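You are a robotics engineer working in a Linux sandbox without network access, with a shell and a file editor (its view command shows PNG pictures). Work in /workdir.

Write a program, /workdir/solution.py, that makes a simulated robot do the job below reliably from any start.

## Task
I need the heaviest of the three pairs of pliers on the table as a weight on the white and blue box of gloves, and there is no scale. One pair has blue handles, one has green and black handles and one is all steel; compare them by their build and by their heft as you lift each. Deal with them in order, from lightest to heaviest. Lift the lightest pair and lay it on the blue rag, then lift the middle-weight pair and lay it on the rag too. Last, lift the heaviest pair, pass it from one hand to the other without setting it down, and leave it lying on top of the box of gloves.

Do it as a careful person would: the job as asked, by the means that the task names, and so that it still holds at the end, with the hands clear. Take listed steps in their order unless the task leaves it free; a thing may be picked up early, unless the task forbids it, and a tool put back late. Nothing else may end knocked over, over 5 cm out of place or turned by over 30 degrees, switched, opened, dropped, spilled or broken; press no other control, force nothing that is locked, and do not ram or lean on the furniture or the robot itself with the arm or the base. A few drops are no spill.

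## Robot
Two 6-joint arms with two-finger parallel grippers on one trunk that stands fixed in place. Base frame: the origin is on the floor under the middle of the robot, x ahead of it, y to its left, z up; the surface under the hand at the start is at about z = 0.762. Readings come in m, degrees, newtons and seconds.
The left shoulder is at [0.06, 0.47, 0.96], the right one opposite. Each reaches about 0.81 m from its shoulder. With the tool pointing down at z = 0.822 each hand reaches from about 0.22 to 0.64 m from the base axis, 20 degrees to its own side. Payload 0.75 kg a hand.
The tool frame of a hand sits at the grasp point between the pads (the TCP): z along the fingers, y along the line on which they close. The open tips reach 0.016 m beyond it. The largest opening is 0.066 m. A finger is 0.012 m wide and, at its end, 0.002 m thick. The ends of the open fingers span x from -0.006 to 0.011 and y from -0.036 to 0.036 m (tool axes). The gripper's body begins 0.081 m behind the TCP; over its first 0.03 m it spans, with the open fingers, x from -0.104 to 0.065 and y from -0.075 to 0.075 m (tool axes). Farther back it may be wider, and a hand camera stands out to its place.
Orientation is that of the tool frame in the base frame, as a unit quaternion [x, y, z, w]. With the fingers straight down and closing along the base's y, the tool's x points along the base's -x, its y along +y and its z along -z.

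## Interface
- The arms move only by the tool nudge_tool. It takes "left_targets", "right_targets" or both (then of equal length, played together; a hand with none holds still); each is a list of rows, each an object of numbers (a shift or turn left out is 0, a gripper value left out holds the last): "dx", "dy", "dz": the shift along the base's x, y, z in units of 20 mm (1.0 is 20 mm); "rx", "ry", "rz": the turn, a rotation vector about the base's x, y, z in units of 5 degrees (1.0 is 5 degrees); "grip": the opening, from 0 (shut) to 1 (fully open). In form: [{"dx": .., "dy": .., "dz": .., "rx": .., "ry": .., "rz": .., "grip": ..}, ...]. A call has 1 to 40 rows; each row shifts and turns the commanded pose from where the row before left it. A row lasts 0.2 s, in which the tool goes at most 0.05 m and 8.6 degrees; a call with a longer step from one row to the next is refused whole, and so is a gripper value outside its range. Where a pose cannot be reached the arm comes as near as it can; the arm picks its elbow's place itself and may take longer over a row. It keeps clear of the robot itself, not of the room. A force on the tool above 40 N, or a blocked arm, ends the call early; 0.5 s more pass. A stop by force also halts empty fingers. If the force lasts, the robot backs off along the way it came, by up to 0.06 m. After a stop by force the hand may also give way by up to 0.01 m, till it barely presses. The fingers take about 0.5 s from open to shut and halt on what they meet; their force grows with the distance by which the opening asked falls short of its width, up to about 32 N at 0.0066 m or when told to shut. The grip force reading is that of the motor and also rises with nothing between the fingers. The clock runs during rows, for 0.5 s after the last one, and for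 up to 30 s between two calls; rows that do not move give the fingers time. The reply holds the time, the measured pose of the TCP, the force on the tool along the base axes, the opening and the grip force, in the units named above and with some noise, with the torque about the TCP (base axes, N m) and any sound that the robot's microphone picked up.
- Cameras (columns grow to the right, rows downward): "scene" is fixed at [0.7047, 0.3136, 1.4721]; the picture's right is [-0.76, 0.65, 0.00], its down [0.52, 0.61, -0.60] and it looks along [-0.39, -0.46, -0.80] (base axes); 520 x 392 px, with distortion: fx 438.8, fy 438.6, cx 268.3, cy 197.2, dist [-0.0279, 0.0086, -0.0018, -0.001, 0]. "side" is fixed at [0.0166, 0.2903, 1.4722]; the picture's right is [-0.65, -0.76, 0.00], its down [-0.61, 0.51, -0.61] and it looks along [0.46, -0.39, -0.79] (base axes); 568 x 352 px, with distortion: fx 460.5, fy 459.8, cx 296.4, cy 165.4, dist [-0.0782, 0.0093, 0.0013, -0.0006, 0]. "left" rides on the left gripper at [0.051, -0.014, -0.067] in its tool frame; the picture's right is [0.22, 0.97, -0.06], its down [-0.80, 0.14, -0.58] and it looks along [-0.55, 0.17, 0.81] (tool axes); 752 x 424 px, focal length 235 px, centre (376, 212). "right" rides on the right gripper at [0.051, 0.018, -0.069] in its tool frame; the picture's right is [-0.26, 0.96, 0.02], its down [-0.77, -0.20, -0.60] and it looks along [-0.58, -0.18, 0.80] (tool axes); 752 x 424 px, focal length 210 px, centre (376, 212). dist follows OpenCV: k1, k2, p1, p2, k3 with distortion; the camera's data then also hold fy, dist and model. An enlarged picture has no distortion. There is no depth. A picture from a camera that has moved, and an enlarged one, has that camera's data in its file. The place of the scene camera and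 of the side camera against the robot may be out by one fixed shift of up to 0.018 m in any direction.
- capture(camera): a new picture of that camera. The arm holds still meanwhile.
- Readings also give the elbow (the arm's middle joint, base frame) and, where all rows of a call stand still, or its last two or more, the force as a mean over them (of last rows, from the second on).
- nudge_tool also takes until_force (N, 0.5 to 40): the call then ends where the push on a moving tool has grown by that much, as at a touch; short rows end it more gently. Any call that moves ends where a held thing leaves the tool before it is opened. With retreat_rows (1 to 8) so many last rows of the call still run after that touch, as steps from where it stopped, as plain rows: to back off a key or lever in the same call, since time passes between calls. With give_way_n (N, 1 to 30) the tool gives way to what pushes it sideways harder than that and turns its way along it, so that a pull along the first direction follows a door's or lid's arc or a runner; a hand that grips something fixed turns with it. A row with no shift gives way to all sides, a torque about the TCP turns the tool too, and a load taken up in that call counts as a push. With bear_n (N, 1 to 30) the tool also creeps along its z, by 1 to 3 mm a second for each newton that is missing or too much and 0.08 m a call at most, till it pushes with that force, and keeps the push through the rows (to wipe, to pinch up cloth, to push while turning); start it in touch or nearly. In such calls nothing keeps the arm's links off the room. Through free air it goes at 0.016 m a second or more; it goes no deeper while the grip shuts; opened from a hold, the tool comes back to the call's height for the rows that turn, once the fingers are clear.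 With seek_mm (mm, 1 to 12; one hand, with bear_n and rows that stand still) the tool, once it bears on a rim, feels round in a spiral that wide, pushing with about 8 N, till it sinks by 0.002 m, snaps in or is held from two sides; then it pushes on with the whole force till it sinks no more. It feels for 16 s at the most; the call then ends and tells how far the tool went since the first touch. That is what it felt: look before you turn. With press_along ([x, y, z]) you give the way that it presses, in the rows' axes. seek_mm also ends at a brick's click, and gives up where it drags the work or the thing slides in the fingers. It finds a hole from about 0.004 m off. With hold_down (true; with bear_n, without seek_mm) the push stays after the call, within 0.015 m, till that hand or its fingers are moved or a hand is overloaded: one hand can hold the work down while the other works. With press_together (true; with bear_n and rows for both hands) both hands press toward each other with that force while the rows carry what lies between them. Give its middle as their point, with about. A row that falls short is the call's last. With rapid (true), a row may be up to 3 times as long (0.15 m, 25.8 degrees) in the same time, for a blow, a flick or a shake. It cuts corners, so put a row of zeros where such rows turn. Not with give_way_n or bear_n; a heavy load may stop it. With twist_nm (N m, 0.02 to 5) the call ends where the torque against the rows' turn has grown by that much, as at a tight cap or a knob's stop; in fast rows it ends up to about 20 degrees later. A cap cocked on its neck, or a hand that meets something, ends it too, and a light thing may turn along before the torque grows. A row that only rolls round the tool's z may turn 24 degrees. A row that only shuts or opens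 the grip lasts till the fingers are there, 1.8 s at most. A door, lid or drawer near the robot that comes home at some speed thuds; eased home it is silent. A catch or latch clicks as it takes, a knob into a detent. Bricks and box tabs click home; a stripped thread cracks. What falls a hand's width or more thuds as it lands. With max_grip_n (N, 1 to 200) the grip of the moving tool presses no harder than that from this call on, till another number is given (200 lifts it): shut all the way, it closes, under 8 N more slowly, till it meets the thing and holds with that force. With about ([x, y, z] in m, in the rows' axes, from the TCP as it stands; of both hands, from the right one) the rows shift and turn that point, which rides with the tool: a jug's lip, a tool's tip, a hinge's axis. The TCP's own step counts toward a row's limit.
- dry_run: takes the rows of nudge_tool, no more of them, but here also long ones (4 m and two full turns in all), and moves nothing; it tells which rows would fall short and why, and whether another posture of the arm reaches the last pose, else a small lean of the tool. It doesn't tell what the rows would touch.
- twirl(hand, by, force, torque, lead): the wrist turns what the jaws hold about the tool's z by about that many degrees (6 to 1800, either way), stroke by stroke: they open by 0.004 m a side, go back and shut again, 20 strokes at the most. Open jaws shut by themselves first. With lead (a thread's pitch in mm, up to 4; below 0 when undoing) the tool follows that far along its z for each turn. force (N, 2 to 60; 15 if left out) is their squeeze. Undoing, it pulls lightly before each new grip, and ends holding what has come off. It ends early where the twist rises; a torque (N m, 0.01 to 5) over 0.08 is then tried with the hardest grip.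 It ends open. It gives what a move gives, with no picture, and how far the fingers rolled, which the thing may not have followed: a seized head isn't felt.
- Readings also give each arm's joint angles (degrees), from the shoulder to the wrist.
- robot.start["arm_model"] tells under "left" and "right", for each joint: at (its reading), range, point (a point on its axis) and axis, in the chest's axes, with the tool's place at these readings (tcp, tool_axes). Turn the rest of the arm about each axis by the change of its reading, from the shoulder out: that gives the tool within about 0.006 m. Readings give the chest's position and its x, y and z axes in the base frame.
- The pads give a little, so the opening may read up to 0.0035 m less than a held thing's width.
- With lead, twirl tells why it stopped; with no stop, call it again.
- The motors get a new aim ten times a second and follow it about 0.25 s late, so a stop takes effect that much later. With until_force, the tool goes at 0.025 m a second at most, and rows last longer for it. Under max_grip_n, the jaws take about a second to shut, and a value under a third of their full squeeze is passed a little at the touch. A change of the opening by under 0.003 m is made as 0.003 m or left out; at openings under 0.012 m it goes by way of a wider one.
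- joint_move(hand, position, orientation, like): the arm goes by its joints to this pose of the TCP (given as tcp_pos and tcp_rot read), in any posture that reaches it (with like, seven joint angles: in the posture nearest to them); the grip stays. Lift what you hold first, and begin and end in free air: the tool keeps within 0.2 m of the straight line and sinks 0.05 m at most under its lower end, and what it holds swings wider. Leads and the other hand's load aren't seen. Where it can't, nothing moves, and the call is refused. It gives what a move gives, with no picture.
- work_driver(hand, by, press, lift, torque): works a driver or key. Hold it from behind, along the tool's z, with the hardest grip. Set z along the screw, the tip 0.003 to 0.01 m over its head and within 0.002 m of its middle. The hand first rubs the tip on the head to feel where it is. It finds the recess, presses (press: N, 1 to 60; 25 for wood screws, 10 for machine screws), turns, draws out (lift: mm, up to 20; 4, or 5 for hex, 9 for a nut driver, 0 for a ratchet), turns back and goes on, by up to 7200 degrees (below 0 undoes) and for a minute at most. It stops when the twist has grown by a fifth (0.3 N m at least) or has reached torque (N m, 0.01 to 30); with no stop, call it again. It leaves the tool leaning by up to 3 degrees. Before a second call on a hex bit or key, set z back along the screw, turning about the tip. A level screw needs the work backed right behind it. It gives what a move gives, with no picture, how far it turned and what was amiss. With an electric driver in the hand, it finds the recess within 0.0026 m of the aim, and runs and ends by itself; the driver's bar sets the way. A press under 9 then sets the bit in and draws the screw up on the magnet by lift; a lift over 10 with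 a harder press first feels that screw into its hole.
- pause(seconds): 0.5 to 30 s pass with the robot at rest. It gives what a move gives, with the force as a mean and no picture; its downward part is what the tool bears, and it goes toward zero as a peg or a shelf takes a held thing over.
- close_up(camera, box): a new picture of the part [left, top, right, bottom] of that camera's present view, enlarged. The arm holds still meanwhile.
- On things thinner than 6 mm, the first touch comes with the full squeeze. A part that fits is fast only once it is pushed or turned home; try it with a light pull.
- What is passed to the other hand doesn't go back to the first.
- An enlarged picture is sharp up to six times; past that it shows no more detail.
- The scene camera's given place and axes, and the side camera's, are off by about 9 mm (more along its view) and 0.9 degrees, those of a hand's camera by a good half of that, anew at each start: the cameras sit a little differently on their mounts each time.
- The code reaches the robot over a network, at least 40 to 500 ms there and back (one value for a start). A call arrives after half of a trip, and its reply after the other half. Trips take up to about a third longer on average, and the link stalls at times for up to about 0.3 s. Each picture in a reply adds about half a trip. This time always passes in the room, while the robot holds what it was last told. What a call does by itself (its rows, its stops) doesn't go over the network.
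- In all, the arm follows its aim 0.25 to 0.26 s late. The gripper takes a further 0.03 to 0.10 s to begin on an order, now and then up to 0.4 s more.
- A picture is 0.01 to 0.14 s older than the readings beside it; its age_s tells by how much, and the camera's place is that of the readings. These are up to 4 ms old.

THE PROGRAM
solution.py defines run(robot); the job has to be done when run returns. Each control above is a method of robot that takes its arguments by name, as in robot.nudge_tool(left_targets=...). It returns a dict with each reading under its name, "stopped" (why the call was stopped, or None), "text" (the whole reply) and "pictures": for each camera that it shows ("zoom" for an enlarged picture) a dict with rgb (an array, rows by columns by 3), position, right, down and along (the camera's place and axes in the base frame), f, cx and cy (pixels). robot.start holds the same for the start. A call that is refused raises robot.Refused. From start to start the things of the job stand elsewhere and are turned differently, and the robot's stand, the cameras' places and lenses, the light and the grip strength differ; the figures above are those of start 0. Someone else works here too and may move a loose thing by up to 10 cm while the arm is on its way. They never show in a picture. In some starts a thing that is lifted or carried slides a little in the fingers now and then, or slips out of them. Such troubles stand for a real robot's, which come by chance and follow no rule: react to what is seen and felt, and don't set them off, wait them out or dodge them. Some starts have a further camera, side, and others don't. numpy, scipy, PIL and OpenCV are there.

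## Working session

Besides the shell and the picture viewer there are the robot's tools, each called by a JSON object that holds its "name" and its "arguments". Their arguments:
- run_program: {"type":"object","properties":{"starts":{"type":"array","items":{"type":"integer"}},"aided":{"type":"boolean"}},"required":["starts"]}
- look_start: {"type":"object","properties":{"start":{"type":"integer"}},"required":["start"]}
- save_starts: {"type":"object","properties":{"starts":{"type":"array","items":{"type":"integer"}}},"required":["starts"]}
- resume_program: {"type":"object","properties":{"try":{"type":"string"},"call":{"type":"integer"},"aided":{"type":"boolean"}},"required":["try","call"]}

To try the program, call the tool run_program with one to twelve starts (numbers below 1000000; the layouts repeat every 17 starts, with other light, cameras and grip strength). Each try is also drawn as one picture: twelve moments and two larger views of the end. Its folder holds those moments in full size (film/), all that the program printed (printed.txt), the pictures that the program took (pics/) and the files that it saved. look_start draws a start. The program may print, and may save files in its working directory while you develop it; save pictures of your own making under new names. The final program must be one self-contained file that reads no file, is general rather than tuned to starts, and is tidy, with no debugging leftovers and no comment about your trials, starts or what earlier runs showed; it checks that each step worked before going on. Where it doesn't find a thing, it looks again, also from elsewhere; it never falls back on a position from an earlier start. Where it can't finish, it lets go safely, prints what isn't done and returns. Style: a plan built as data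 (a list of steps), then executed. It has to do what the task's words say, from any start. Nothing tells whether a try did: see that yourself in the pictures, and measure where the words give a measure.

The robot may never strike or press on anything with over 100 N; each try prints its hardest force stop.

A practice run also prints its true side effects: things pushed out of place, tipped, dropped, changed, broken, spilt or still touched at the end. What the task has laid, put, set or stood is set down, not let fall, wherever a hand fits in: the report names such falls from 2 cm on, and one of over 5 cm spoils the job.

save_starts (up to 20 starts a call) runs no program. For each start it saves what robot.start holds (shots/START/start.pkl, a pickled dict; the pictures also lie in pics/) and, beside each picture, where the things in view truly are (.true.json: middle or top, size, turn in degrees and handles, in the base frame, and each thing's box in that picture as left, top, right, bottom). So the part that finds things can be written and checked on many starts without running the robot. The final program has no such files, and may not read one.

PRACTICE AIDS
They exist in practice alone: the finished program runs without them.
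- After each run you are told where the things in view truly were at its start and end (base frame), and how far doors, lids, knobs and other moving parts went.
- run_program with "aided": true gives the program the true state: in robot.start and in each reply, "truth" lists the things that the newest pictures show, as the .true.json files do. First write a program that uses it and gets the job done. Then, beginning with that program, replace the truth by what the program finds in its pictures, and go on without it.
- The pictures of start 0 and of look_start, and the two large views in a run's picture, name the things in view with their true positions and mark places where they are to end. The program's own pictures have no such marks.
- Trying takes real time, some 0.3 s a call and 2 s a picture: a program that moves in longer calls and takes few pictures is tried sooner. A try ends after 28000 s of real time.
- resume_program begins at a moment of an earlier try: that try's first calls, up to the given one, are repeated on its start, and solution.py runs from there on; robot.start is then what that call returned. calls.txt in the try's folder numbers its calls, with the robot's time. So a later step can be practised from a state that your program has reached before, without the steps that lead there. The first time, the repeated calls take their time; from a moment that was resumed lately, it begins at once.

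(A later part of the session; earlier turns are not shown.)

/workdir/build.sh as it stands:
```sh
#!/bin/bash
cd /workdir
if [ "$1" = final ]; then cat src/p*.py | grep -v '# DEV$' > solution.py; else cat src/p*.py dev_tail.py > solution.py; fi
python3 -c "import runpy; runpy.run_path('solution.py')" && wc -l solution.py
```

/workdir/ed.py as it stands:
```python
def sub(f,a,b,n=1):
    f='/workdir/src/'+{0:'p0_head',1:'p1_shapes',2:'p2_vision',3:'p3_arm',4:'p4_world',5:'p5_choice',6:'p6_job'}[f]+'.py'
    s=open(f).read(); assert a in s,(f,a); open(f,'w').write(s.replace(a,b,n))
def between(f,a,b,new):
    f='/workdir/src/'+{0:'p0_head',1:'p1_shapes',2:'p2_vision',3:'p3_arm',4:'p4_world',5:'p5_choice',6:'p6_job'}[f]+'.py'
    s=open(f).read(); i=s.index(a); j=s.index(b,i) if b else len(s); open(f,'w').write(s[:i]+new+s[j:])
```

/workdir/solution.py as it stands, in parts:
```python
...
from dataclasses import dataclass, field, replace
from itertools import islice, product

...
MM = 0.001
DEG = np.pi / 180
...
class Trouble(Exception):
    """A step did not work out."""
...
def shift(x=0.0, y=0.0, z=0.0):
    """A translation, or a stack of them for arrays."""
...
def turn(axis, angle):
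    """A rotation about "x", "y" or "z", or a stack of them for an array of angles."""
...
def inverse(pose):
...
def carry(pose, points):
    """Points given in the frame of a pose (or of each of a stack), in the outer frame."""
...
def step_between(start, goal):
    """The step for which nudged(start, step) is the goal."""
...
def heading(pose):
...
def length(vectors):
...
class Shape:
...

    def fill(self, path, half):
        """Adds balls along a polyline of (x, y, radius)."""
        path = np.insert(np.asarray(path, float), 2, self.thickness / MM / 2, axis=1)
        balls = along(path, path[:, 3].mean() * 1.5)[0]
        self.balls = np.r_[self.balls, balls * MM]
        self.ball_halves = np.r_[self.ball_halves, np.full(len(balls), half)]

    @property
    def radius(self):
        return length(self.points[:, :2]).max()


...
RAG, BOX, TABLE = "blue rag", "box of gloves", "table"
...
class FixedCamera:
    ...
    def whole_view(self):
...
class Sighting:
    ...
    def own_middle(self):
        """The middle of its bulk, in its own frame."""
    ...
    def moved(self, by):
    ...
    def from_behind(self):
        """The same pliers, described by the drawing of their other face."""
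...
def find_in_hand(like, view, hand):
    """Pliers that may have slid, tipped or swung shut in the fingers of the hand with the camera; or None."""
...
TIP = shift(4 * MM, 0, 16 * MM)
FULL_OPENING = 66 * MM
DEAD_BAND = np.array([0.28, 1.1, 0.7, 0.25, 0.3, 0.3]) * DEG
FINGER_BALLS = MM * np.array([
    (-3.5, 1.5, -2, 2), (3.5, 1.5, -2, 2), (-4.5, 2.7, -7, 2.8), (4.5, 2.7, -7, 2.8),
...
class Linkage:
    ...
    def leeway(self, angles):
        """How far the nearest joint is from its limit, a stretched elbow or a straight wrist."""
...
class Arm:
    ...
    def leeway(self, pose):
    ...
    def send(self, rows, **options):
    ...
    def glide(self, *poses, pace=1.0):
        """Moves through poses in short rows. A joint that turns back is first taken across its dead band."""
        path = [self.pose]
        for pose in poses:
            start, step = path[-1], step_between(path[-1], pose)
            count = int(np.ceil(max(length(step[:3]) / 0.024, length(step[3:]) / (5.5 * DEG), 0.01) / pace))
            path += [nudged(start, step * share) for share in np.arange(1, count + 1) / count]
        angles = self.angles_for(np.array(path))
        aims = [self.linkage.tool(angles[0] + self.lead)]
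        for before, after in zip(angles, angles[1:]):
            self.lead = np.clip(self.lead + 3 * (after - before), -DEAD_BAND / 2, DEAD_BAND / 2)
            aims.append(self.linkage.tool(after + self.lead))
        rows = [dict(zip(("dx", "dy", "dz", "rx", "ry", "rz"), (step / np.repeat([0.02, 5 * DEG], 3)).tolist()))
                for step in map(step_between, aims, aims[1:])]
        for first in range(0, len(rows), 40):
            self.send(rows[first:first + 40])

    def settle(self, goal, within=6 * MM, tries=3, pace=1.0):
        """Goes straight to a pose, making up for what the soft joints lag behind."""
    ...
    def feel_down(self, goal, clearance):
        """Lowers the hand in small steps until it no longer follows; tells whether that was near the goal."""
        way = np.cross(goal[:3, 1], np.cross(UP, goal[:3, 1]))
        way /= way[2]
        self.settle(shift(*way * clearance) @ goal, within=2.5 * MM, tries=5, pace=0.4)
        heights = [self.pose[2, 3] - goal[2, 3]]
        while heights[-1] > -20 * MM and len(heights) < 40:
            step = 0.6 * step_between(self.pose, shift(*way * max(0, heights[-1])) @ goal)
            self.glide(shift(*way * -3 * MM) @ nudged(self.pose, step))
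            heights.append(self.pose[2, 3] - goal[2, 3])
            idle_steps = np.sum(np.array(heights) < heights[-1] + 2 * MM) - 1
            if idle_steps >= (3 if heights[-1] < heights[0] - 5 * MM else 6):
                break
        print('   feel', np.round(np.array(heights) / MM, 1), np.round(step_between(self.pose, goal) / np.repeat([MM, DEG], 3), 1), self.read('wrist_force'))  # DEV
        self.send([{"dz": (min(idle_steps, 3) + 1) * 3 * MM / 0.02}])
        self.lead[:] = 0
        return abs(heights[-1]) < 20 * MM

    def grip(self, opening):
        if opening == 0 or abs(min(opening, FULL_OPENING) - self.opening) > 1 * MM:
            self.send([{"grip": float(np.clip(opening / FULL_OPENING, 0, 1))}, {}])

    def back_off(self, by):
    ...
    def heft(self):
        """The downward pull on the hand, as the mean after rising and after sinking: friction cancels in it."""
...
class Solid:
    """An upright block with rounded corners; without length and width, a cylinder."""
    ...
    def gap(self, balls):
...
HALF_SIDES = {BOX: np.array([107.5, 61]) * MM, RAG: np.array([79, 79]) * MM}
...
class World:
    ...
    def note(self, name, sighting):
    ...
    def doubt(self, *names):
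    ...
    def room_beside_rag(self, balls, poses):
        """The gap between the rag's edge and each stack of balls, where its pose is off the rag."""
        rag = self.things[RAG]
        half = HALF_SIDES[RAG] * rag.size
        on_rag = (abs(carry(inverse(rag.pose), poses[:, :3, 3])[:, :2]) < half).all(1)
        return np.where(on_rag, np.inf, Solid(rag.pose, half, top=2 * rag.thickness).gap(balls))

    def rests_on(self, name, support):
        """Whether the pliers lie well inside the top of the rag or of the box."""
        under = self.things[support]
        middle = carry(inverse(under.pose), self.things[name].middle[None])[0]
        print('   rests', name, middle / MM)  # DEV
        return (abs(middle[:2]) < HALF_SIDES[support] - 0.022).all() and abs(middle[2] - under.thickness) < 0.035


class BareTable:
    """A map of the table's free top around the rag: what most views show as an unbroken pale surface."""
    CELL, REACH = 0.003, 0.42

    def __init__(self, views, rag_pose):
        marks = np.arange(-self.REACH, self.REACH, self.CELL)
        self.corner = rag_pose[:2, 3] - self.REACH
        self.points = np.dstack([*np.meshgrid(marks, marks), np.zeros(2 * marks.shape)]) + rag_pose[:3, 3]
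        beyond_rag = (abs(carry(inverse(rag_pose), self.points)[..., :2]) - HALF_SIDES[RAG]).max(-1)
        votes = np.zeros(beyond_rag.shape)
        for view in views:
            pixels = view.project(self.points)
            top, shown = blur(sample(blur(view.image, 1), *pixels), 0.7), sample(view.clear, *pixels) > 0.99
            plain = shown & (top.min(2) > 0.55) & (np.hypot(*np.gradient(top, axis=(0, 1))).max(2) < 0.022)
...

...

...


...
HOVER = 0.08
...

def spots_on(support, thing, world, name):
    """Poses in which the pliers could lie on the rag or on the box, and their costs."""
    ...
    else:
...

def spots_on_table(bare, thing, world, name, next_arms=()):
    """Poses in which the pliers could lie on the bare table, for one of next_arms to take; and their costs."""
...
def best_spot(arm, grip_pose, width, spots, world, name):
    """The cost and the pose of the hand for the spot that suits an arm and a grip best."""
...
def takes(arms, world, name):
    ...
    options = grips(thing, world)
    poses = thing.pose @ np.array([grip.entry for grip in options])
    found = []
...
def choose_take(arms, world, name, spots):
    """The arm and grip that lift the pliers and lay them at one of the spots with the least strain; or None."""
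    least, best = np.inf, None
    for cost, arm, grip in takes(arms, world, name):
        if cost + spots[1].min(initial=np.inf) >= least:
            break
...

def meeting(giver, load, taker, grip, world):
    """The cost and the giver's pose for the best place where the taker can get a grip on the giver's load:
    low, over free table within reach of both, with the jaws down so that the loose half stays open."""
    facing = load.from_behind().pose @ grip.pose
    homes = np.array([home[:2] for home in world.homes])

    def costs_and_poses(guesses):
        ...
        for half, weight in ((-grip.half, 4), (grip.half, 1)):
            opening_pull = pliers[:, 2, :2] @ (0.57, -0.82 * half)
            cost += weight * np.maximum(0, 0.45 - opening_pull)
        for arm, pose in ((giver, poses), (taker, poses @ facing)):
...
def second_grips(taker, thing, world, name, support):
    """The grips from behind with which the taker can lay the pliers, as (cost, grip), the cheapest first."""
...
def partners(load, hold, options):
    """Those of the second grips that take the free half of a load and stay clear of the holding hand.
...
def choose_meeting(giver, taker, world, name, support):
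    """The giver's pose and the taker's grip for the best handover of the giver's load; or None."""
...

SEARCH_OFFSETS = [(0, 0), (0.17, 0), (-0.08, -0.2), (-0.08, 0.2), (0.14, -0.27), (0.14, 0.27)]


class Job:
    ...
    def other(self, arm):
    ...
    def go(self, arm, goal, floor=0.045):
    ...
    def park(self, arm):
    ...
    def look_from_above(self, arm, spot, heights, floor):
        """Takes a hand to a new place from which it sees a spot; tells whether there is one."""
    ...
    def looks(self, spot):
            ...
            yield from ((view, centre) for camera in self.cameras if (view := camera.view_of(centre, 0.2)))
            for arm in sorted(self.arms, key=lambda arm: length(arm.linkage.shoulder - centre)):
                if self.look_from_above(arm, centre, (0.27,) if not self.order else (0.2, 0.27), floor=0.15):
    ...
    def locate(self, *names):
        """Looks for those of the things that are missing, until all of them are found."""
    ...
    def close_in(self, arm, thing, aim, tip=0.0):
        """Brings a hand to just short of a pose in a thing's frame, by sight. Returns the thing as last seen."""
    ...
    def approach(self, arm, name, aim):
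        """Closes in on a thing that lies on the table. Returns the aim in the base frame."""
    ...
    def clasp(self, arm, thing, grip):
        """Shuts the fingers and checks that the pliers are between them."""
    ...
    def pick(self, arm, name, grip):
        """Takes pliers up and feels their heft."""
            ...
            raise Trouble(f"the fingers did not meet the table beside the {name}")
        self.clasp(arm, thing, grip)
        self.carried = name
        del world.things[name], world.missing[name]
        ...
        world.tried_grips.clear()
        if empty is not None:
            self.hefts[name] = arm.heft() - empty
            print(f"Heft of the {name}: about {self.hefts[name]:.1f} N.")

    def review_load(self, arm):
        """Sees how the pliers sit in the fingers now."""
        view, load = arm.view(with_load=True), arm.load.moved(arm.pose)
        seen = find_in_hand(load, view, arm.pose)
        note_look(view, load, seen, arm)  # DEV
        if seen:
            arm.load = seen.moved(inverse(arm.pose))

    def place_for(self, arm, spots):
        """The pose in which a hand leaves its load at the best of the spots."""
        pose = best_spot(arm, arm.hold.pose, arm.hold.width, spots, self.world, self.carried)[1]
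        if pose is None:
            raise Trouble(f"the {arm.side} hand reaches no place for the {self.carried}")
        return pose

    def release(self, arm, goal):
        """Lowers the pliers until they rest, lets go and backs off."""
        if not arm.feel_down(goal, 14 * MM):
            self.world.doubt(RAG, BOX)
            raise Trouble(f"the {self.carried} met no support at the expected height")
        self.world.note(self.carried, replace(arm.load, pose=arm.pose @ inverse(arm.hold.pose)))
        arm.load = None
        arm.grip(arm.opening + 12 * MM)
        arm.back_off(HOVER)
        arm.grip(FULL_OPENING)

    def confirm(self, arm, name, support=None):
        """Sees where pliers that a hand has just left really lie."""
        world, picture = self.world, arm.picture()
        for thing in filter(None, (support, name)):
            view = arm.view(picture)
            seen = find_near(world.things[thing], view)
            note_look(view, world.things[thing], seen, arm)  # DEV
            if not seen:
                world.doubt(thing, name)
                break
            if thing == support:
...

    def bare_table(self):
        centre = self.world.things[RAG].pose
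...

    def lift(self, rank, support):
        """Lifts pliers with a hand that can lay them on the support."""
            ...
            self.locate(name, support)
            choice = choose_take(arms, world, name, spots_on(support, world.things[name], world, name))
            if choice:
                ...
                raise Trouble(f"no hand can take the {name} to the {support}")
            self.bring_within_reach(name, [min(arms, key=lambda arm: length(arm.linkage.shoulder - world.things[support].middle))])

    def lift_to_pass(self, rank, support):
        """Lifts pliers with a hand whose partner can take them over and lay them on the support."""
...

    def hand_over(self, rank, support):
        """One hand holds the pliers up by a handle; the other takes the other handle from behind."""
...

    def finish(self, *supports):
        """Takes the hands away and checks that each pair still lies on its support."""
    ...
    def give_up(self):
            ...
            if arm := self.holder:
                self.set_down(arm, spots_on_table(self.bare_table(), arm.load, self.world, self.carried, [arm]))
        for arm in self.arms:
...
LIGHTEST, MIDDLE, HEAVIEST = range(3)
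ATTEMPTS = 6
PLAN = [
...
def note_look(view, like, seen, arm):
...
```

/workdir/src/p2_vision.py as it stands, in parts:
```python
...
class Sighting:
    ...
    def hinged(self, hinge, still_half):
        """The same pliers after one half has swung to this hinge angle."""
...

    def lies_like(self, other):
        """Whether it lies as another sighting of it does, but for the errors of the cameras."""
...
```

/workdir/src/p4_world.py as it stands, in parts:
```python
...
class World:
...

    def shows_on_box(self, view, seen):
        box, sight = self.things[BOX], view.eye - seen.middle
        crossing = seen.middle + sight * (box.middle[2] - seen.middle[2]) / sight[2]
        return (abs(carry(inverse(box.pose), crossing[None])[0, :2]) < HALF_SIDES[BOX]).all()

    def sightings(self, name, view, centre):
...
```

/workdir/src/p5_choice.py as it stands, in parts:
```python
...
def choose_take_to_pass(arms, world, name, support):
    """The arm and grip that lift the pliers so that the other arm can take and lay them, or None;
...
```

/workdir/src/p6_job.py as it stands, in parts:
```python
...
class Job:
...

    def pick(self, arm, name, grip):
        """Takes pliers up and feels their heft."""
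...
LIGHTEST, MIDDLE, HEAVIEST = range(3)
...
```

View /workdir/v/m.png

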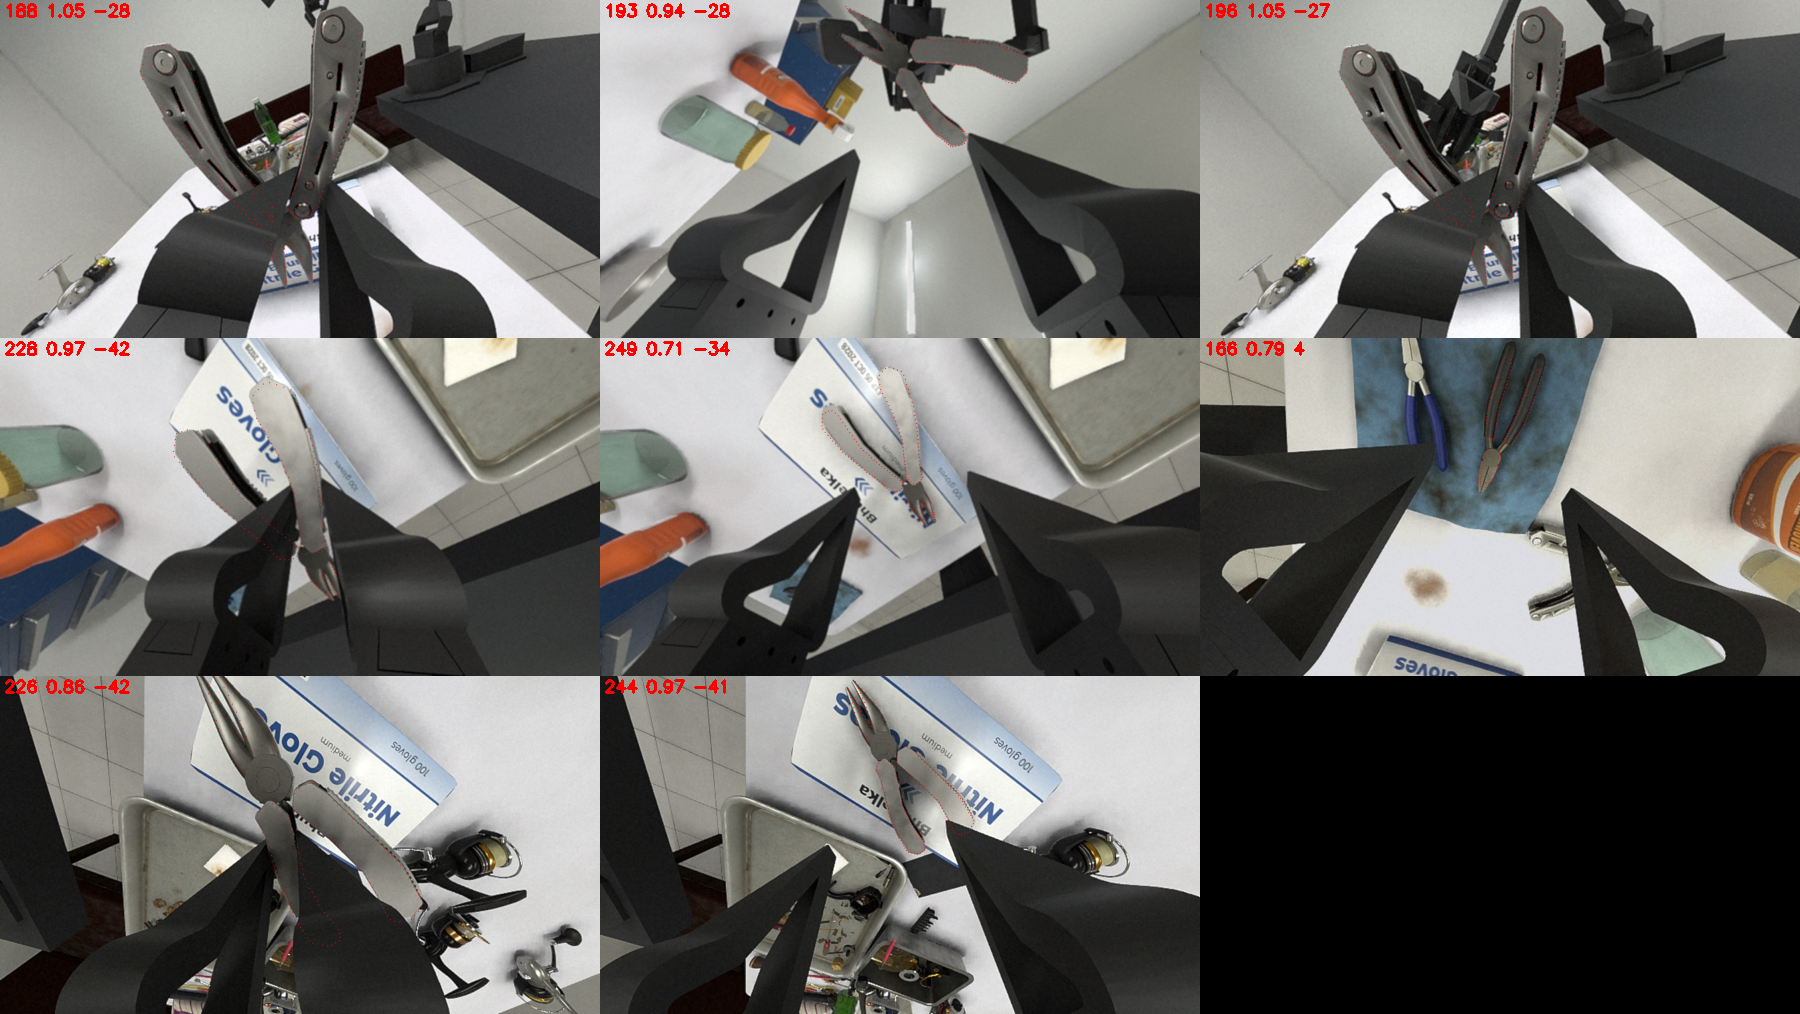

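```bash
cd /workdir && cat > e2.py <<'EOF'
from ed import *
sub(2,'''    def lies_like(self, other):''','''    def laid_flat(self, z):
        place = shift(*self.middle[:2], z) @ turn("z", heading(self.pose))
        return replace(self, pose=place @ shift(*-self.own_middle()[:2]))

    def lies_like(self, other):''')
sub(3,'''    def grip(self, opening):''','''    def lift_off(self):
        """Raises the hand until its fingertips have just left the surface."""
        touching = self.pose[2, 3]
        for _ in range(8):
            if self.pose[2, 3] < touching + 1.2 * MM:
                self.send([{"dz": 1.5 * MM / ROW_UNITS[2]}])

    def grip(self, opening):''')
sub(3,'''FULL_OPENING = 66 * MM
''','''FULL_OPENING = 66 * MM
ROW_UNITS = np.repeat([20 * MM, 5 * DEG], 3)
''')
sub(3,'(step / np.repeat([0.02, 5 * DEG], 3))','(step / ROW_UNITS)')
sub(3,'* 3 * MM / 0.02}','* 3 * MM / ROW_UNITS[2]}')
sub(4,'''    def shows_on_box(self, view, seen):
        box, sight = self.things[BOX], view.eye - seen.middle
        crossing = seen.middle + sight * (box.middle[2] - seen.middle[2]) / sight[2]
        return (abs(carry(inverse(box.pose), crossing[None])[0, :2]) < HALF_SIDES[BOX]).all()
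''','''    def inside(self, support, points):
        """How far points are inside the outline of the rag or of the box."""
        under = self.things[support]
        local = (points - under.pose[:3, 3]) @ under.pose[:3, :2]
        return (HALF_SIDES[support] * under.size - abs(local)).min(-1)

    def shows_on_box(self, view, seen):
        sight = view.eye - seen.middle
        return self.inside(BOX, seen.middle + sight * (self.things[BOX].middle[2] - seen.middle[2]) / sight[2]) > 0
''')
between(4,'''        rag = self.things[RAG]
        half =''','class BareTable','''        rag = self.things[RAG]
        cloth = Solid(rag.pose, HALF_SIDES[RAG] * rag.size, top=2 * rag.thickness)
        return np.where(self.inside(RAG, poses[:, :3, 3]) > 0, np.inf, cloth.gap(balls))

    def rests_on(self, name, support):
        """Whether the pliers lie well inside the top of the rag or of the box."""
        middle = self.things[name].middle
        print('   rests', name, self.inside(support, middle), middle[2] - self.things[support].middle[2])  # DEV
        return self.inside(support, middle) > 0.022 and abs(middle[2] - self.things[support].middle[2]) < 0.035


''')
sub(5,'''def meeting(giver, load, taker, grip, world):
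    """The cost and the giver's pose for the best place where the taker can get a grip on the giver's load:
    low, over free table within reach of both, with the jaws down so that the loose half stays open."""
''','''def meeting(giver, load, taker, grip, world):
    """The cost and the giver's pose for the best place where the taker can get a grip on the giver's load:
    low, over free table within reach of both, with the jaws down so that the loose half falls open."""
    handle_angles = {-grip.half: 35 * DEG + load.hinge, grip.half: 35 * DEG}
    load = load.hinged(0.0, grip.half)
''')
sub(5,'''            opening_pull = pliers[:, 2, :2] @ (0.57, -0.82 * half)
''','''            opening_pull = pliers[:, 2, :2] @ (np.sin(handle_angles[half]), -np.cos(handle_angles[half]) * half)
''')
sub(5,'''    least, best = np.inf, None
    for cost, grip in partners(giver.load, giver.hold, second_grips(taker, giver.load, world, name, support))[:16]:
''','''    opened = giver.load.hinged(0.0, giver.hold.half)
    least, best = np.inf, None
    for cost, grip in partners(opened, giver.hold, second_grips(taker, opened, world, name, support))[:16]:
''')
sub(5,'def spots_on(support, thing, world, name):','def spots_on(support, world, name, thing):')
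sub(5,'def spots_on_table(bare, thing, world, name, next_arms=()):','def spots_on_table(bare, next_arms, world, name, thing):')
sub(5,'spots_on(support, thing, world, name)','spots_on(support, world, name, thing)')
sub(5,'np.array([grip.entry for grip in options])','np.reshape([grip.entry for grip in options], (-1, 4, 4))')
sub(6,'''        self.clasp(arm, thing, grip)
        self.carried''','''        if world.inside(RAG, goal[:3, 3]) > -0.01:
            arm.lift_off()
        self.clasp(arm, thing, grip)
        self.carried''')
between(6,'''        if empty is not None:
''','    def confirm','''        if empty is not None:
            self.compare_heft(name, arm.heft() - empty)

    def compare_heft(self, name, heft):
        """Holds the heft of the pliers against that of the lighter-built ones lifted before."""
        agrees = all(heft > earlier - HEFT_DOUBT for earlier in self.hefts.values())
        self.hefts[name] = heft
        print(f"Heft of the {name}: about {heft:.1f} N, which {'fits' if agrees else 'does not fit'} their build.")

    def review_load(self, arm):
        """Sees how the pliers sit in the fingers; tells whether they have shifted there."""
        view, load = arm.view(with_load=True), arm.load.moved(arm.pose)
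        seen = find_in_hand(load, view, arm.pose, arm.hold.half) or load
        note_look(view, load, seen, arm)  # DEV
        turned = length(step_between(load.pose, seen.pose)[3:]) + abs(seen.hinge - load.hinge) / 2
        shifted = length(seen.middle - load.middle) > 7 * MM or turned > 10 * DEG
        if shifted:
            arm.load = seen.moved(inverse(arm.pose))
        return shifted

    def place_for(self, arm, spots):
        """The pose in which a hand leaves its load at the best of the spots: as it sits in the fingers,
        or else as it was taken, so that the support presses it square again."""
        for grip_pose in (inverse(arm.load.pose), arm.hold.pose):
            pose = best_spot(arm, grip_pose, arm.hold.width, spots, self.world, self.carried)[1]
            if pose is not None:
                return pose
        raise Trouble(f"the {arm.side} hand reaches no place for the {self.carried}")

    def carry_over(self, arm, spots_for):
        """Takes the load to above the best spot for it, and returns the hand's pose for leaving it there."""
        self.review_load(arm)
        for _ in range(3):
            goal = self.place_for(arm, spots_for(arm.load))
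            self.park(self.other(arm))
            self.go(arm, goal @ shift(z=-HOVER))
            if not self.review_load(arm):
                break
        return goal

    def release(self, arm, goal):
        """Lowers the pliers until they rest, lets go and backs off."""
        arm.engaged = True
        if not arm.feel_down(goal, 14 * MM):
            self.world.doubt(RAG, BOX)
            raise Trouble(f"the {self.carried} met no support at the expected height")
        self.world.note(self.carried, arm.load.moved(arm.pose).laid_flat(arm.pose[2, 3]))
        arm.load = None
        arm.grip(arm.opening + 12 * MM)
        arm.back_off(HOVER)
        arm.grip(FULL_OPENING)

''')
between(6,'    def bare_table(self):','    def lift(self','''    def free_spots(self, name, next_arms):
        """Maps the bare table. Returns a function that gives the spots on it for the pliers."""
        rag = self.world.things[RAG]
        for arm in self.arms:
            self.park(arm)
        views = [camera.whole_view() for camera in self.cameras]
        views += [arm.view() for arm in self.arms if self.look_from_above(arm, rag.middle + (0.1, 0, 0), (0.3,), 0.15)]
        np.save('bare.npy', BareTable(views, rag.pose).margins)  # DEV
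        return partial(spots_on_table, BareTable(views, rag.pose), next_arms, self.world, name)

    def set_down(self, arm, spots_for):
        """Lays the load on the bare table."""
        self.release(arm, self.carry_over(arm, spots_for))
        self.confirm(arm, self.carried)

    def bring_within_reach(self, name, arms):
        """Shifts pliers to a place on the table from which one of the arms can take them."""
        spots_for = self.free_spots(name, arms)
        choice = choose_take(self.arms, self.world, name, spots_for(self.world.things[name])) if arms else None
        if not choice:
            raise Trouble(f"no hand can take the {name} where they are to go")
        print(f"Shifting the {name} on the table, to where the next hand can reach them.")
        self.pick(choice[0], name, choice[1])
        self.set_down(choice[0], spots_for)

''')
sub(6,'spots_on(support, world.things[name], world, name)','spots_on(support, world, name, world.things[name])')
sub(6,'''            self.bring_within_reach(name, [min(arms, key=lambda arm: length(arm.linkage.shoulder - world.things[support].middle))])
''','''            self.bring_within_reach(name, self.nearest_first(world.things[support].middle)[:1])
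''')
sub(6,'''sorted(self.arms, key=lambda arm: length(arm.linkage.shoulder - centre))''','self.nearest_first(centre)')
sub(6,'''    @property
    def holder''','''    def nearest_first(self, spot):
        return sorted(self.arms, key=lambda arm: length(arm.linkage.shoulder - spot))

    @property
    def holder''')
between(6,'    def hand_over(self','    def finish','''    def hold_out(self, giver, support):
        """Holds the pliers out to the other hand, wide open. Returns the grip for that hand."""
        taker = self.other(giver)
        self.review_load(giver)
        for _ in range(3):
            choice = choose_meeting(giver, taker, self.world, self.carried, support)
            if not choice:
                break
            self.park(taker)
            self.go(giver, choice[0])
            self.review_load(giver)
            if giver.load.hinge > -10 * DEG and partners(giver.load, giver.hold, [(0, choice[1])]):
                return choice[1]
        self.set_down(giver, self.free_spots(self.carried, [giver]))
        raise Trouble("the hands could not meet with this grip")

    def hand_over(self, rank, support):
        """One hand holds the pliers up by a handle; the other takes the other handle from behind."""
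        if self.taker:
            return
        self.lift_to_pass(rank, support)
        giver, taker = self.holder, self.other(self.holder)
        grip = self.hold_out(giver, support)
        taker.grip(FULL_OPENING)
        seen = self.close_in(taker, giver.load.from_behind().moved(giver.pose), grip.pose, tip=4 * DEG)
        self.world.tried_grips.append(grip.entry)
        if not seen or seen.hinge < -12 * DEG or taker.leeway(seen.pose @ grip.pose) < 0:
            raise Trouble(f"the {taker.side} hand did not see the free handle within its reach")
        seen = seen.hinged(0.0, grip.half)
        taker.grip(grip.opening)
        taker.settle(seen.pose @ grip.pose @ shift(z=-0.027), within=3 * MM, tries=6, pace=0.3)
        taker.settle(seen.pose @ grip.pose, within=2.5 * MM, tries=4, pace=0.3)
        self.clasp(taker, seen, grip)
        self.world.tried_grips.clear()
        self.taker, giver.load, giver.engaged, taker.engaged = taker, None, True, False
        giver.grip(giver.opening + 14 * MM)
        giver.back_off(HOVER)

    def lay(self, rank, support):
        """Lays the pliers on the support and sees that they stay there."""
        self.lift(rank, support)
        name, world, arm = self.order[rank], self.world, self.holder
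        self.locate(support)
        goal = self.carry_over(arm, partial(spots_on, support, world, name))
        self.release(arm, self.approach(arm, support, inverse(world.things[support].pose) @ goal))
        self.confirm(arm, name, support)
        if not world.rests_on(name, support):
            raise Trouble(f"the {name} did not come to lie on the {support}")

''')
sub(6,'''0.27), (0.14, 0.27)]
''','''0.27), (0.14, 0.27)]
HEFT_DOUBT = 2.0  # newtons that the friction in the joints may feign
''')
sub(6,'self.set_down(arm, spots_on_table(self.bare_table(), arm.load, self.world, self.carried, [arm]))','self.set_down(arm, self.free_spots(self.carried, [arm]))')
sub(6,'ATTEMPTS = 6','ATTEMPTS = 8')
sub(0,'''from itertools''','''from functools import partial
from itertools''')
EOF
python3 e2.py && ./build.sh && cat t7.py && python3 -m pyflakes solution.py
```

```text
1967 solution.py
exec(open('off.py').read())
_p=print
for s in range(17):
    w,arms,T=true_world(s);t=time.time();o=[]
    print=lambda *a,**k:o.append(' '.join(map(str,a[1:])))
    for n in (BLUE,GREEN):
        sp=spots_on(RAG,w.things[n],w,n);a,g=choose_take(arms,w,n,sp);c,h=best_spot(a,g.pose,g.width,sp,w,n)
        w.things[n].pose=h@inverse(g.pose)
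    t1=time.time();b,gv=choose_take_to_pass(arms,w,STEEL,BOX);m=''
    if b:
        tk=arms[1-arms.index(b[0])];b[0].load=replace(w.things[STEEL],pose=inverse(b[1].pose));b[0].hold=b[1]
        choose_meeting(b[0],tk,w,STEEL,BOX)
    _p(s,o[2][17:],o[3:],'%.1f %.1f'%(t1-t,time.time()-t1))
python3.13: No module named pyflakes
```

```bash
cd /workdir && cat > e3.py <<'EOF'
from ed import *
between(6,'    def lift(self','    def hold_out','''    def lift_with(self, arms, name, support):
        """Lifts pliers if one of the arms can take them to the support; tells whether they are in hand."""
        if not self.holder:
            world = self.world
            self.locate(name, support)
            if choice := choose_take(arms, world, name, spots_on(support, world, name, world.things[name])):
                self.pick(name, *choice)
        return bool(self.holder)

    def lift(self, rank, support):
        """Lifts pliers with a hand that can lay them on the support."""
        name = self.order[rank]
        if not self.lift_with(self.arms, name, support):
            self.bring_within_reach(name, self.nearest_first(self.world.things[support].middle)[:1])
            if not self.lift_with(self.arms, name, support):
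                raise Trouble(f"no hand can take the {name} to the {support}")

    def lift_to_pass(self, rank, support):
        """Lifts pliers with a hand whose partner can take them over and lay them on the support."""
        name, shifted = self.order[rank], False
        while not self.holder:
            self.locate(name, support)
            choice, givers = choose_take_to_pass(self.arms, self.world, name, support)
            if choice:
                self.pick(name, *choice)
            elif shifted or not givers:
                raise Trouble(f"no hand can take the {name} so as to pass them on")
            else:
                self.bring_within_reach(name, givers)
                shifted = True

''')
sub(6,'def pick(self, arm, name, grip):','def pick(self, name, arm, grip):')
sub(6,'self.pick(choice[0], name, choice[1])','self.pick(name, *choice)')
sub(6,'spots_for(self.world.things[name])) if arms else None','spots_for(self.world.things[name]))')
sub(6,'''    def lay(self, rank, support):
        """Lays the pliers on the support and sees that they stay there."""
        self.lift(rank, support)
''','''    def regain(self, rank, support):
        """Gets pliers back into the hand that is to lay them, should it have lost them."""
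        if rank != HEAVIEST:
            self.lift(rank, support)
        elif not (self.taker and self.lift_with([self.taker], self.order[rank], support)):
            self.taker = None
            self.hand_over(rank, support)

    def lay(self, rank, support):
        """Lays the pliers on the support and sees that they stay there."""
        self.regain(rank, support)
''')
EOF
python3 e3.py && ./build.sh
```

```text
1977 solution.py
```

{"name": "run_program", "arguments": {"starts": [34,35,39,42,43,45,46,47,48,49,50], "aided": true}}

```text
start 34: the program ran to its end; ended at 390 s after 230 calls; force stops 0; side effects: none; picture: runs/012_start34/film.png
truly, at the start (base frame, m): small blue pliers middle [0.441, 0.041, 0.766], turned 69.0 degrees; blue rag middle [0.41, 0.184, 0.766], its own corners [[0.322, 0.257, 0.765], [0.337, 0.101, 0.766], [0.493, 0.113, 0.769], [0.479, 0.269, 0.766]], 100% lying open; green handled pliers middle [0.37, -0.062, 0.767], turned 84.0 degrees; multitool pliers middle [0.563, 0.122, 0.77], turned 77.0 degrees; box of nitrile gloves middle [0.478, -0.164, 0.795], turned -97.0 degrees; small blue pliers handle middle [0.435, 0.053, 0.766], turned to 0.0 degrees (shut 0.0, open 32.0); green handled pliers handle middle [0.36, -0.052, 0.767], turned to 0.0 degrees (shut 0.0, open 32.0); multitool handle middle [0.616, 0.133, 0.771], turned to 0.0 degrees (shut 42.0, open 0.0); cleaner spray trigger middle [0.702, 0.24, 0.943], turned to -0.0 degrees (shut 0.0, open 20.0); cleaner spray middle [0.689, 0.212, 0.875], turned -114.0 degrees; folded used tissue middle [0.404, -0.355, 0.767], its own corners [[0.398, -0.322, 0.765], [0.395, -0.323, 0.765], [0.395, -0.323, 0.766], [0.398, -0.323, 0.766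]], 29% lying open; medium flat screwdriver bit middle [0.484, -0.311, 0.768], turned 133.0 degrees; large cross screwdriver bit middle [0.491, -0.336, 0.768], turned -176.0 degrees; bit extension middle [0.505, -0.337, 0.769], turned -89.0 degrees; sandpaper sheet middle [0.569, -0.305, 0.763], its own corners [[0.569, -0.248, 0.763], [0.513, -0.309, 0.763], [0.57, -0.362, 0.763], [0.626, -0.301, 0.763]], 100% lying open; oil bottle cap middle [0.764, 0.178, 0.86], turned -83.0 degrees
truly, at the end (base frame, m): small blue pliers middle [0.444, 0.187, 0.771], turned 116.0 degrees; blue rag middle [0.405, 0.185, 0.765], its own corners [[0.316, 0.258, 0.765], [0.334, 0.102, 0.766], [0.489, 0.115, 0.769], [0.472, 0.271, 0.766]], 100% lying open; green handled pliers middle [0.377, 0.189, 0.771], turned 104.0 degrees; multitool pliers middle [0.503, -0.174, 0.836], turned 107.0 degrees; box of nitrile gloves middle [0.478, -0.164, 0.795], turned -97.0 degrees; greasy tissue shred middle [0.302, -0.51, 0.767], turned -131.0 degrees; greasy tissue shred middle [0.362, -0.49, 0.768], turned -173.0 degrees; greasy tissue wad middle [0.335, -0.533, 0.768]; sandpaper strip middle [0.349, -0.513, 0.765], turned -139.0 degrees; aluminium work tray middle [0.391, -0.474, 0.775], turned -91.0 degrees; sandpaper strip middle [0.313, -0.54, 0.765], turned -127.0 degrees; greasy tissue shred middle [0.376, -0.522, 0.768], turned -172.0 degrees; greasy tissue shred middle [0.398, -0.477, 0.766], turned 162.0 degrees; red screwdriver middle [0.367, -0.563, 0.771], turned -180.0 degrees; sandpaper strip middle [0.394, -0.511, 0.765], turned -160.0 degrees; sandpaper strip middle [0.305, -0.577, 0.765], turned -55.0 degrees
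truly, parts that move: small blue pliers handle turns from 0 (shut) to 32 (open) degrees: 0 at the start, 0 to 0 on the way, -0 at the end; green handled pliers handle turns from 0 (shut) to 32 (open) degrees: 0 at the start, 0 to 0 on the way, -0 at the end; multitool handle turns from 42 (shut) to 0 (open) degrees: 0 at the start, 0 to 42 on the way, 0 at the end; cleaner spray trigger turns from 0 (shut) to 20 (open) degrees: -0 at the start, -0 to -0 on the way, -0 at the end; black reel crank turns from 0 (shut) to 360 (open) degrees: 0 at the start, 0 to 0 on the way, 0 at the end; gold spooled reel crank turns from 0 (shut) to 360 (open) degrees: 0 at the start, 0 to 0 on the way, 0 at the end

start 35: the program ran to its end; ended at 379 s after 230 calls; force stops 0; side effects: none; picture: runs/012_start35/film.png
truly, at the start (base frame, m): small blue pliers middle [0.386, -0.019, 0.769], turned -10.0 degrees; blue rag middle [0.394, 0.148, 0.768], its own corners [[0.311, 0.228, 0.768], [0.316, 0.07, 0.768], [0.472, 0.072, 0.771], [0.469, 0.229, 0.769]], 100% lying open; green handled pliers middle [0.284, -0.061, 0.77], turned 88.0 degrees; multitool pliers middle [0.564, 0.022, 0.773], turned 139.0 degrees; box of nitrile gloves middle [0.441, -0.192, 0.798], turned 174.0 degrees; small blue pliers handle middle [0.397, -0.011, 0.769], turned to 0.0 degrees (shut 0.0, open 32.0); green handled pliers handle middle [0.273, -0.052, 0.77], turned to 0.0 degrees (shut 0.0, open 32.0); medium flat screwdriver bit middle [0.436, -0.35, 0.77], turned 130.0 degrees; large cross screwdriver bit middle [0.441, -0.376, 0.77], turned 180.0 degrees; folded used tissue middle [0.353, -0.389, 0.77], its own corners [[0.349, -0.356, 0.768], [0.347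, -0.356, 0.768], [0.346, -0.356, 0.768], [0.349, -0.356, 0.769]], 29% lying open; bit extension middle [0.455, -0.378, 0.772], turned -92.0 degrees; multitool handle middle [0.579, 0.073, 0.773], turned to 0.0 degrees (shut 42.0, open 0.0); black reel crank middle [0.552, -0.326, 0.777], turned to 0.0 degrees (shut 0.0, open 360.0); sandpaper sheet middle [0.521, -0.35, 0.765], its own corners [[0.525, -0.293, 0.765], [0.464, -0.35, 0.765], [0.518, -0.407, 0.765], [0.578, -0.35, 0.765]], 100% lying open; cleaner spray trigger middle [0.669, 0.217, 0.946], turned to -0.0 degrees (shut 0.0, open 20.0); black reel bail middle [0.631, -0.248, 0.807], turned to 0.0 degrees (shut 0.0, open 100.0)
truly, at the end (base frame, m): small blue pliers middle [0.39, 0.179, 0.774], turned 10.0 degrees; blue rag middle [0.392, 0.151, 0.768], its own corners [[0.309, 0.23, 0.768], [0.315, 0.072, 0.768], [0.471, 0.075, 0.771], [0.465, 0.232, 0.769]], 100% lying open; green handled pliers middle [0.386, 0.128, 0.774], turned 179.0 degrees; multitool pliers middle [0.438, -0.218, 0.839], turned 18.0 degrees; box of nitrile gloves middle [0.441, -0.192, 0.798], turned 174.0 degrees; aluminium work tray middle [0.332, -0.507, 0.778], turned -95.0 degrees; greasy tissue shred middle [0.339, -0.511, 0.769], turned 158.0 degrees; cover screw middle [0.35, -0.504, 0.769], turned -165.0 degrees; folded used tissue middle [0.353, -0.389, 0.77], its own corners [[0.349, -0.356, 0.768], [0.347, -0.356, 0.768], [0.346, -0.356, 0.768], [0.349, -0.356, 0.769]], 29% lying open; greasy tissue shred middle [0.302, -0.521, 0.77], turned -177.0 degrees; cover screw middle [0.361, -0.499, 0.769], turned 160.0 degrees; cover screw middle [0.392, -0.475, 0.769], turned -93.0 degrees; open reel housing middle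 [0.402, -0.45, 0.776], turned -121.0 degrees; greasy tissue shred middle [0.345, -0.533, 0.769], turned -145.0 degrees; sandpaper strip middle [0.385, -0.507, 0.767], turned 159.0 degrees; sandpaper strip middle [0.288, -0.543, 0.767], turned -142.0 degrees
truly, parts that move: small blue pliers handle turns from 0 (shut) to 32 (open) degrees: 0 at the start, 0 to 0 on the way, -0 at the end; green handled pliers handle turns from 0 (shut) to 32 (open) degrees: 0 at the start, 0 to 0 on the way, -0 at the end; multitool handle turns from 42 (shut) to 0 (open) degrees: 0 at the start, 0 to 2.9 on the way, 2.9 at the end; black reel crank turns from 0 (shut) to 360 (open) degrees: 0 at the start, 0 to 0 on the way, 0 at the end; cleaner spray trigger turns from 0 (shut) to 20 (open) degrees: -0 at the start, -0 to -0 on the way, -0 at the end; black reel bail turns from 0 (shut) to 100 (open) degrees: 0 at the start, 0 to 0 on the way, 0 at the end; black reel drag knob turns from 0 (shut) to 270 (open) degrees: 90 at the start, 90 to 90 on the way, 90 at the end; black reel spool turns from 0 (shut) to 360 (open) degrees: -0 at the start, -0 to -0 on the way, -0 at the end

start 39: the program ran to its end; ended at 428 s after 237 calls; force stops 0; side effects: none; picture: runs/012_start39/film.png
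truly, at the start (base frame, m): small blue pliers middle [0.335, 0.073, 0.769], turned -163.0 degrees; blue rag middle [0.332, 0.275, 0.768], its own corners [[0.238, 0.339, 0.768], [0.267, 0.185, 0.768], [0.422, 0.212, 0.771], [0.392, 0.366, 0.768]], 100% lying open; green handled pliers middle [0.264, 0.118, 0.77], turned -172.0 degrees; multitool pliers middle [0.455, 0.1, 0.773], turned 107.0 degrees; box of nitrile gloves middle [0.368, -0.088, 0.798], turned 20.0 degrees; small blue pliers handle middle [0.33, 0.061, 0.769], turned to 0.0 degrees (shut 0.0, open 32.0); green handled pliers handle middle [0.257, 0.105, 0.77], turned to 0.0 degrees (shut 0.0, open 32.0); multitool handle middle [0.495, 0.136, 0.773], turned to 0.0 degrees (shut 42.0, open 0.0); medium flat screwdriver bit middle [0.454, -0.211, 0.77], turned 139.0 degrees; folded used tissue middle [0.378, -0.262, 0.769], its own corners [[0.369, -0.23, 0.767], [0.367, -0.231, 0.768], [0.367, -0.231, 0.768], [0.37, -0.231, 0.769]], 29% lying open; cleaner spray middle [0.629, 0.378, 0.877], turned -158.0 degrees; large cross screwdriver bit middle [0.463, -0.235, 0.77], turned -171.0 degrees; jar lid middle [0.638, 0.157, 0.86], turned -130.0 degrees; bit extension middle [0.477, -0.235, 0.771], turned -83.0 degrees; sandpaper sheet middle [0.538, -0.197, 0.765], its own corners [[0.532, -0.14, 0.765], [0.482, -0.206, 0.765], [0.544, -0.253, 0.765], [0.594, -0.187, 0.765]], 100% lying open; open reel housing middle [0.437, -0.315, 0.776], turned -111.0 degrees
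truly, at the end (base frame, m): small blue pliers middle [0.358, 0.28, 0.773], turned -85.0 degrees; blue rag middle [0.332, 0.275, 0.768], its own corners [[0.238, 0.339, 0.768], [0.267, 0.185, 0.768], [0.422, 0.212, 0.771], [0.392, 0.366, 0.768]], 100% lying open; green handled pliers middle [0.302, 0.277, 0.774], turned 108.0 degrees; multitool pliers middle [0.364, -0.061, 0.839], turned -137.0 degrees; box of nitrile gloves middle [0.368, -0.088, 0.798], turned 20.0 degrees; red screwdriver middle [0.362, -0.473, 0.773], turned -174.0 degrees; greasy tissue wad middle [0.327, -0.446, 0.77]; sandpaper strip middle [0.306, -0.455, 0.767], turned -121.0 degrees; sandpaper strip middle [0.301, -0.493, 0.767], turned -50.0 degrees; greasy tissue shred middle [0.292, -0.426, 0.77], turned -125.0 degrees; sandpaper strip middle [0.286, -0.498, 0.767], turned -97.0 degrees; sandpaper strip middle [0.311, -0.499, 0.767], turned -159.0 degrees; sandpaper strip middle [0.302, -0.51, 0.767], turned -96.0 degrees; sandpaper strip middle [0.282, -0.51, 0.767], turned -56.0 degrees; sandpaper strip middle [0.299, -0.521, 0.767], turned -158.0 degrees; sandpaper strip middle [0.277, -0.519, 0.767], turned -50.0 degrees
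truly, parts that move: small blue pliers handle turns from 0 (shut) to 32 (open) degrees: 0 at the start, 0 to 0 on the way, -0 at the end; green handled pliers handle turns from 0 (shut) to 32 (open) degrees: 0 at the start, 0 to 0 on the way, -0 at the end; multitool handle turns from 42 (shut) to 0 (open) degrees: 0 at the start, 0 to 0.2 on the way, 0.2 at the end; black reel crank turns from 0 (shut) to 360 (open) degrees: 0 at the start, 0 to 0 on the way, 0 at the end; black reel bail turns from 0 (shut) to 100 (open) degrees: 0 at the start, 0 to 0 on the way, 0 at the end; black reel spool turns from 0 (shut) to 360 (open) degrees: -0 at the start, -0 to -0 on the way, -0 at the end; black reel rotor turns from 0 (shut) to 360 (open) degrees: 0 at the start, 0 to 0 on the way, 0 at the end

start 42: the program ran to its end; ended at 401 s after 256 calls; force stops 0; side effects: none; picture: runs/012_start42/film.png
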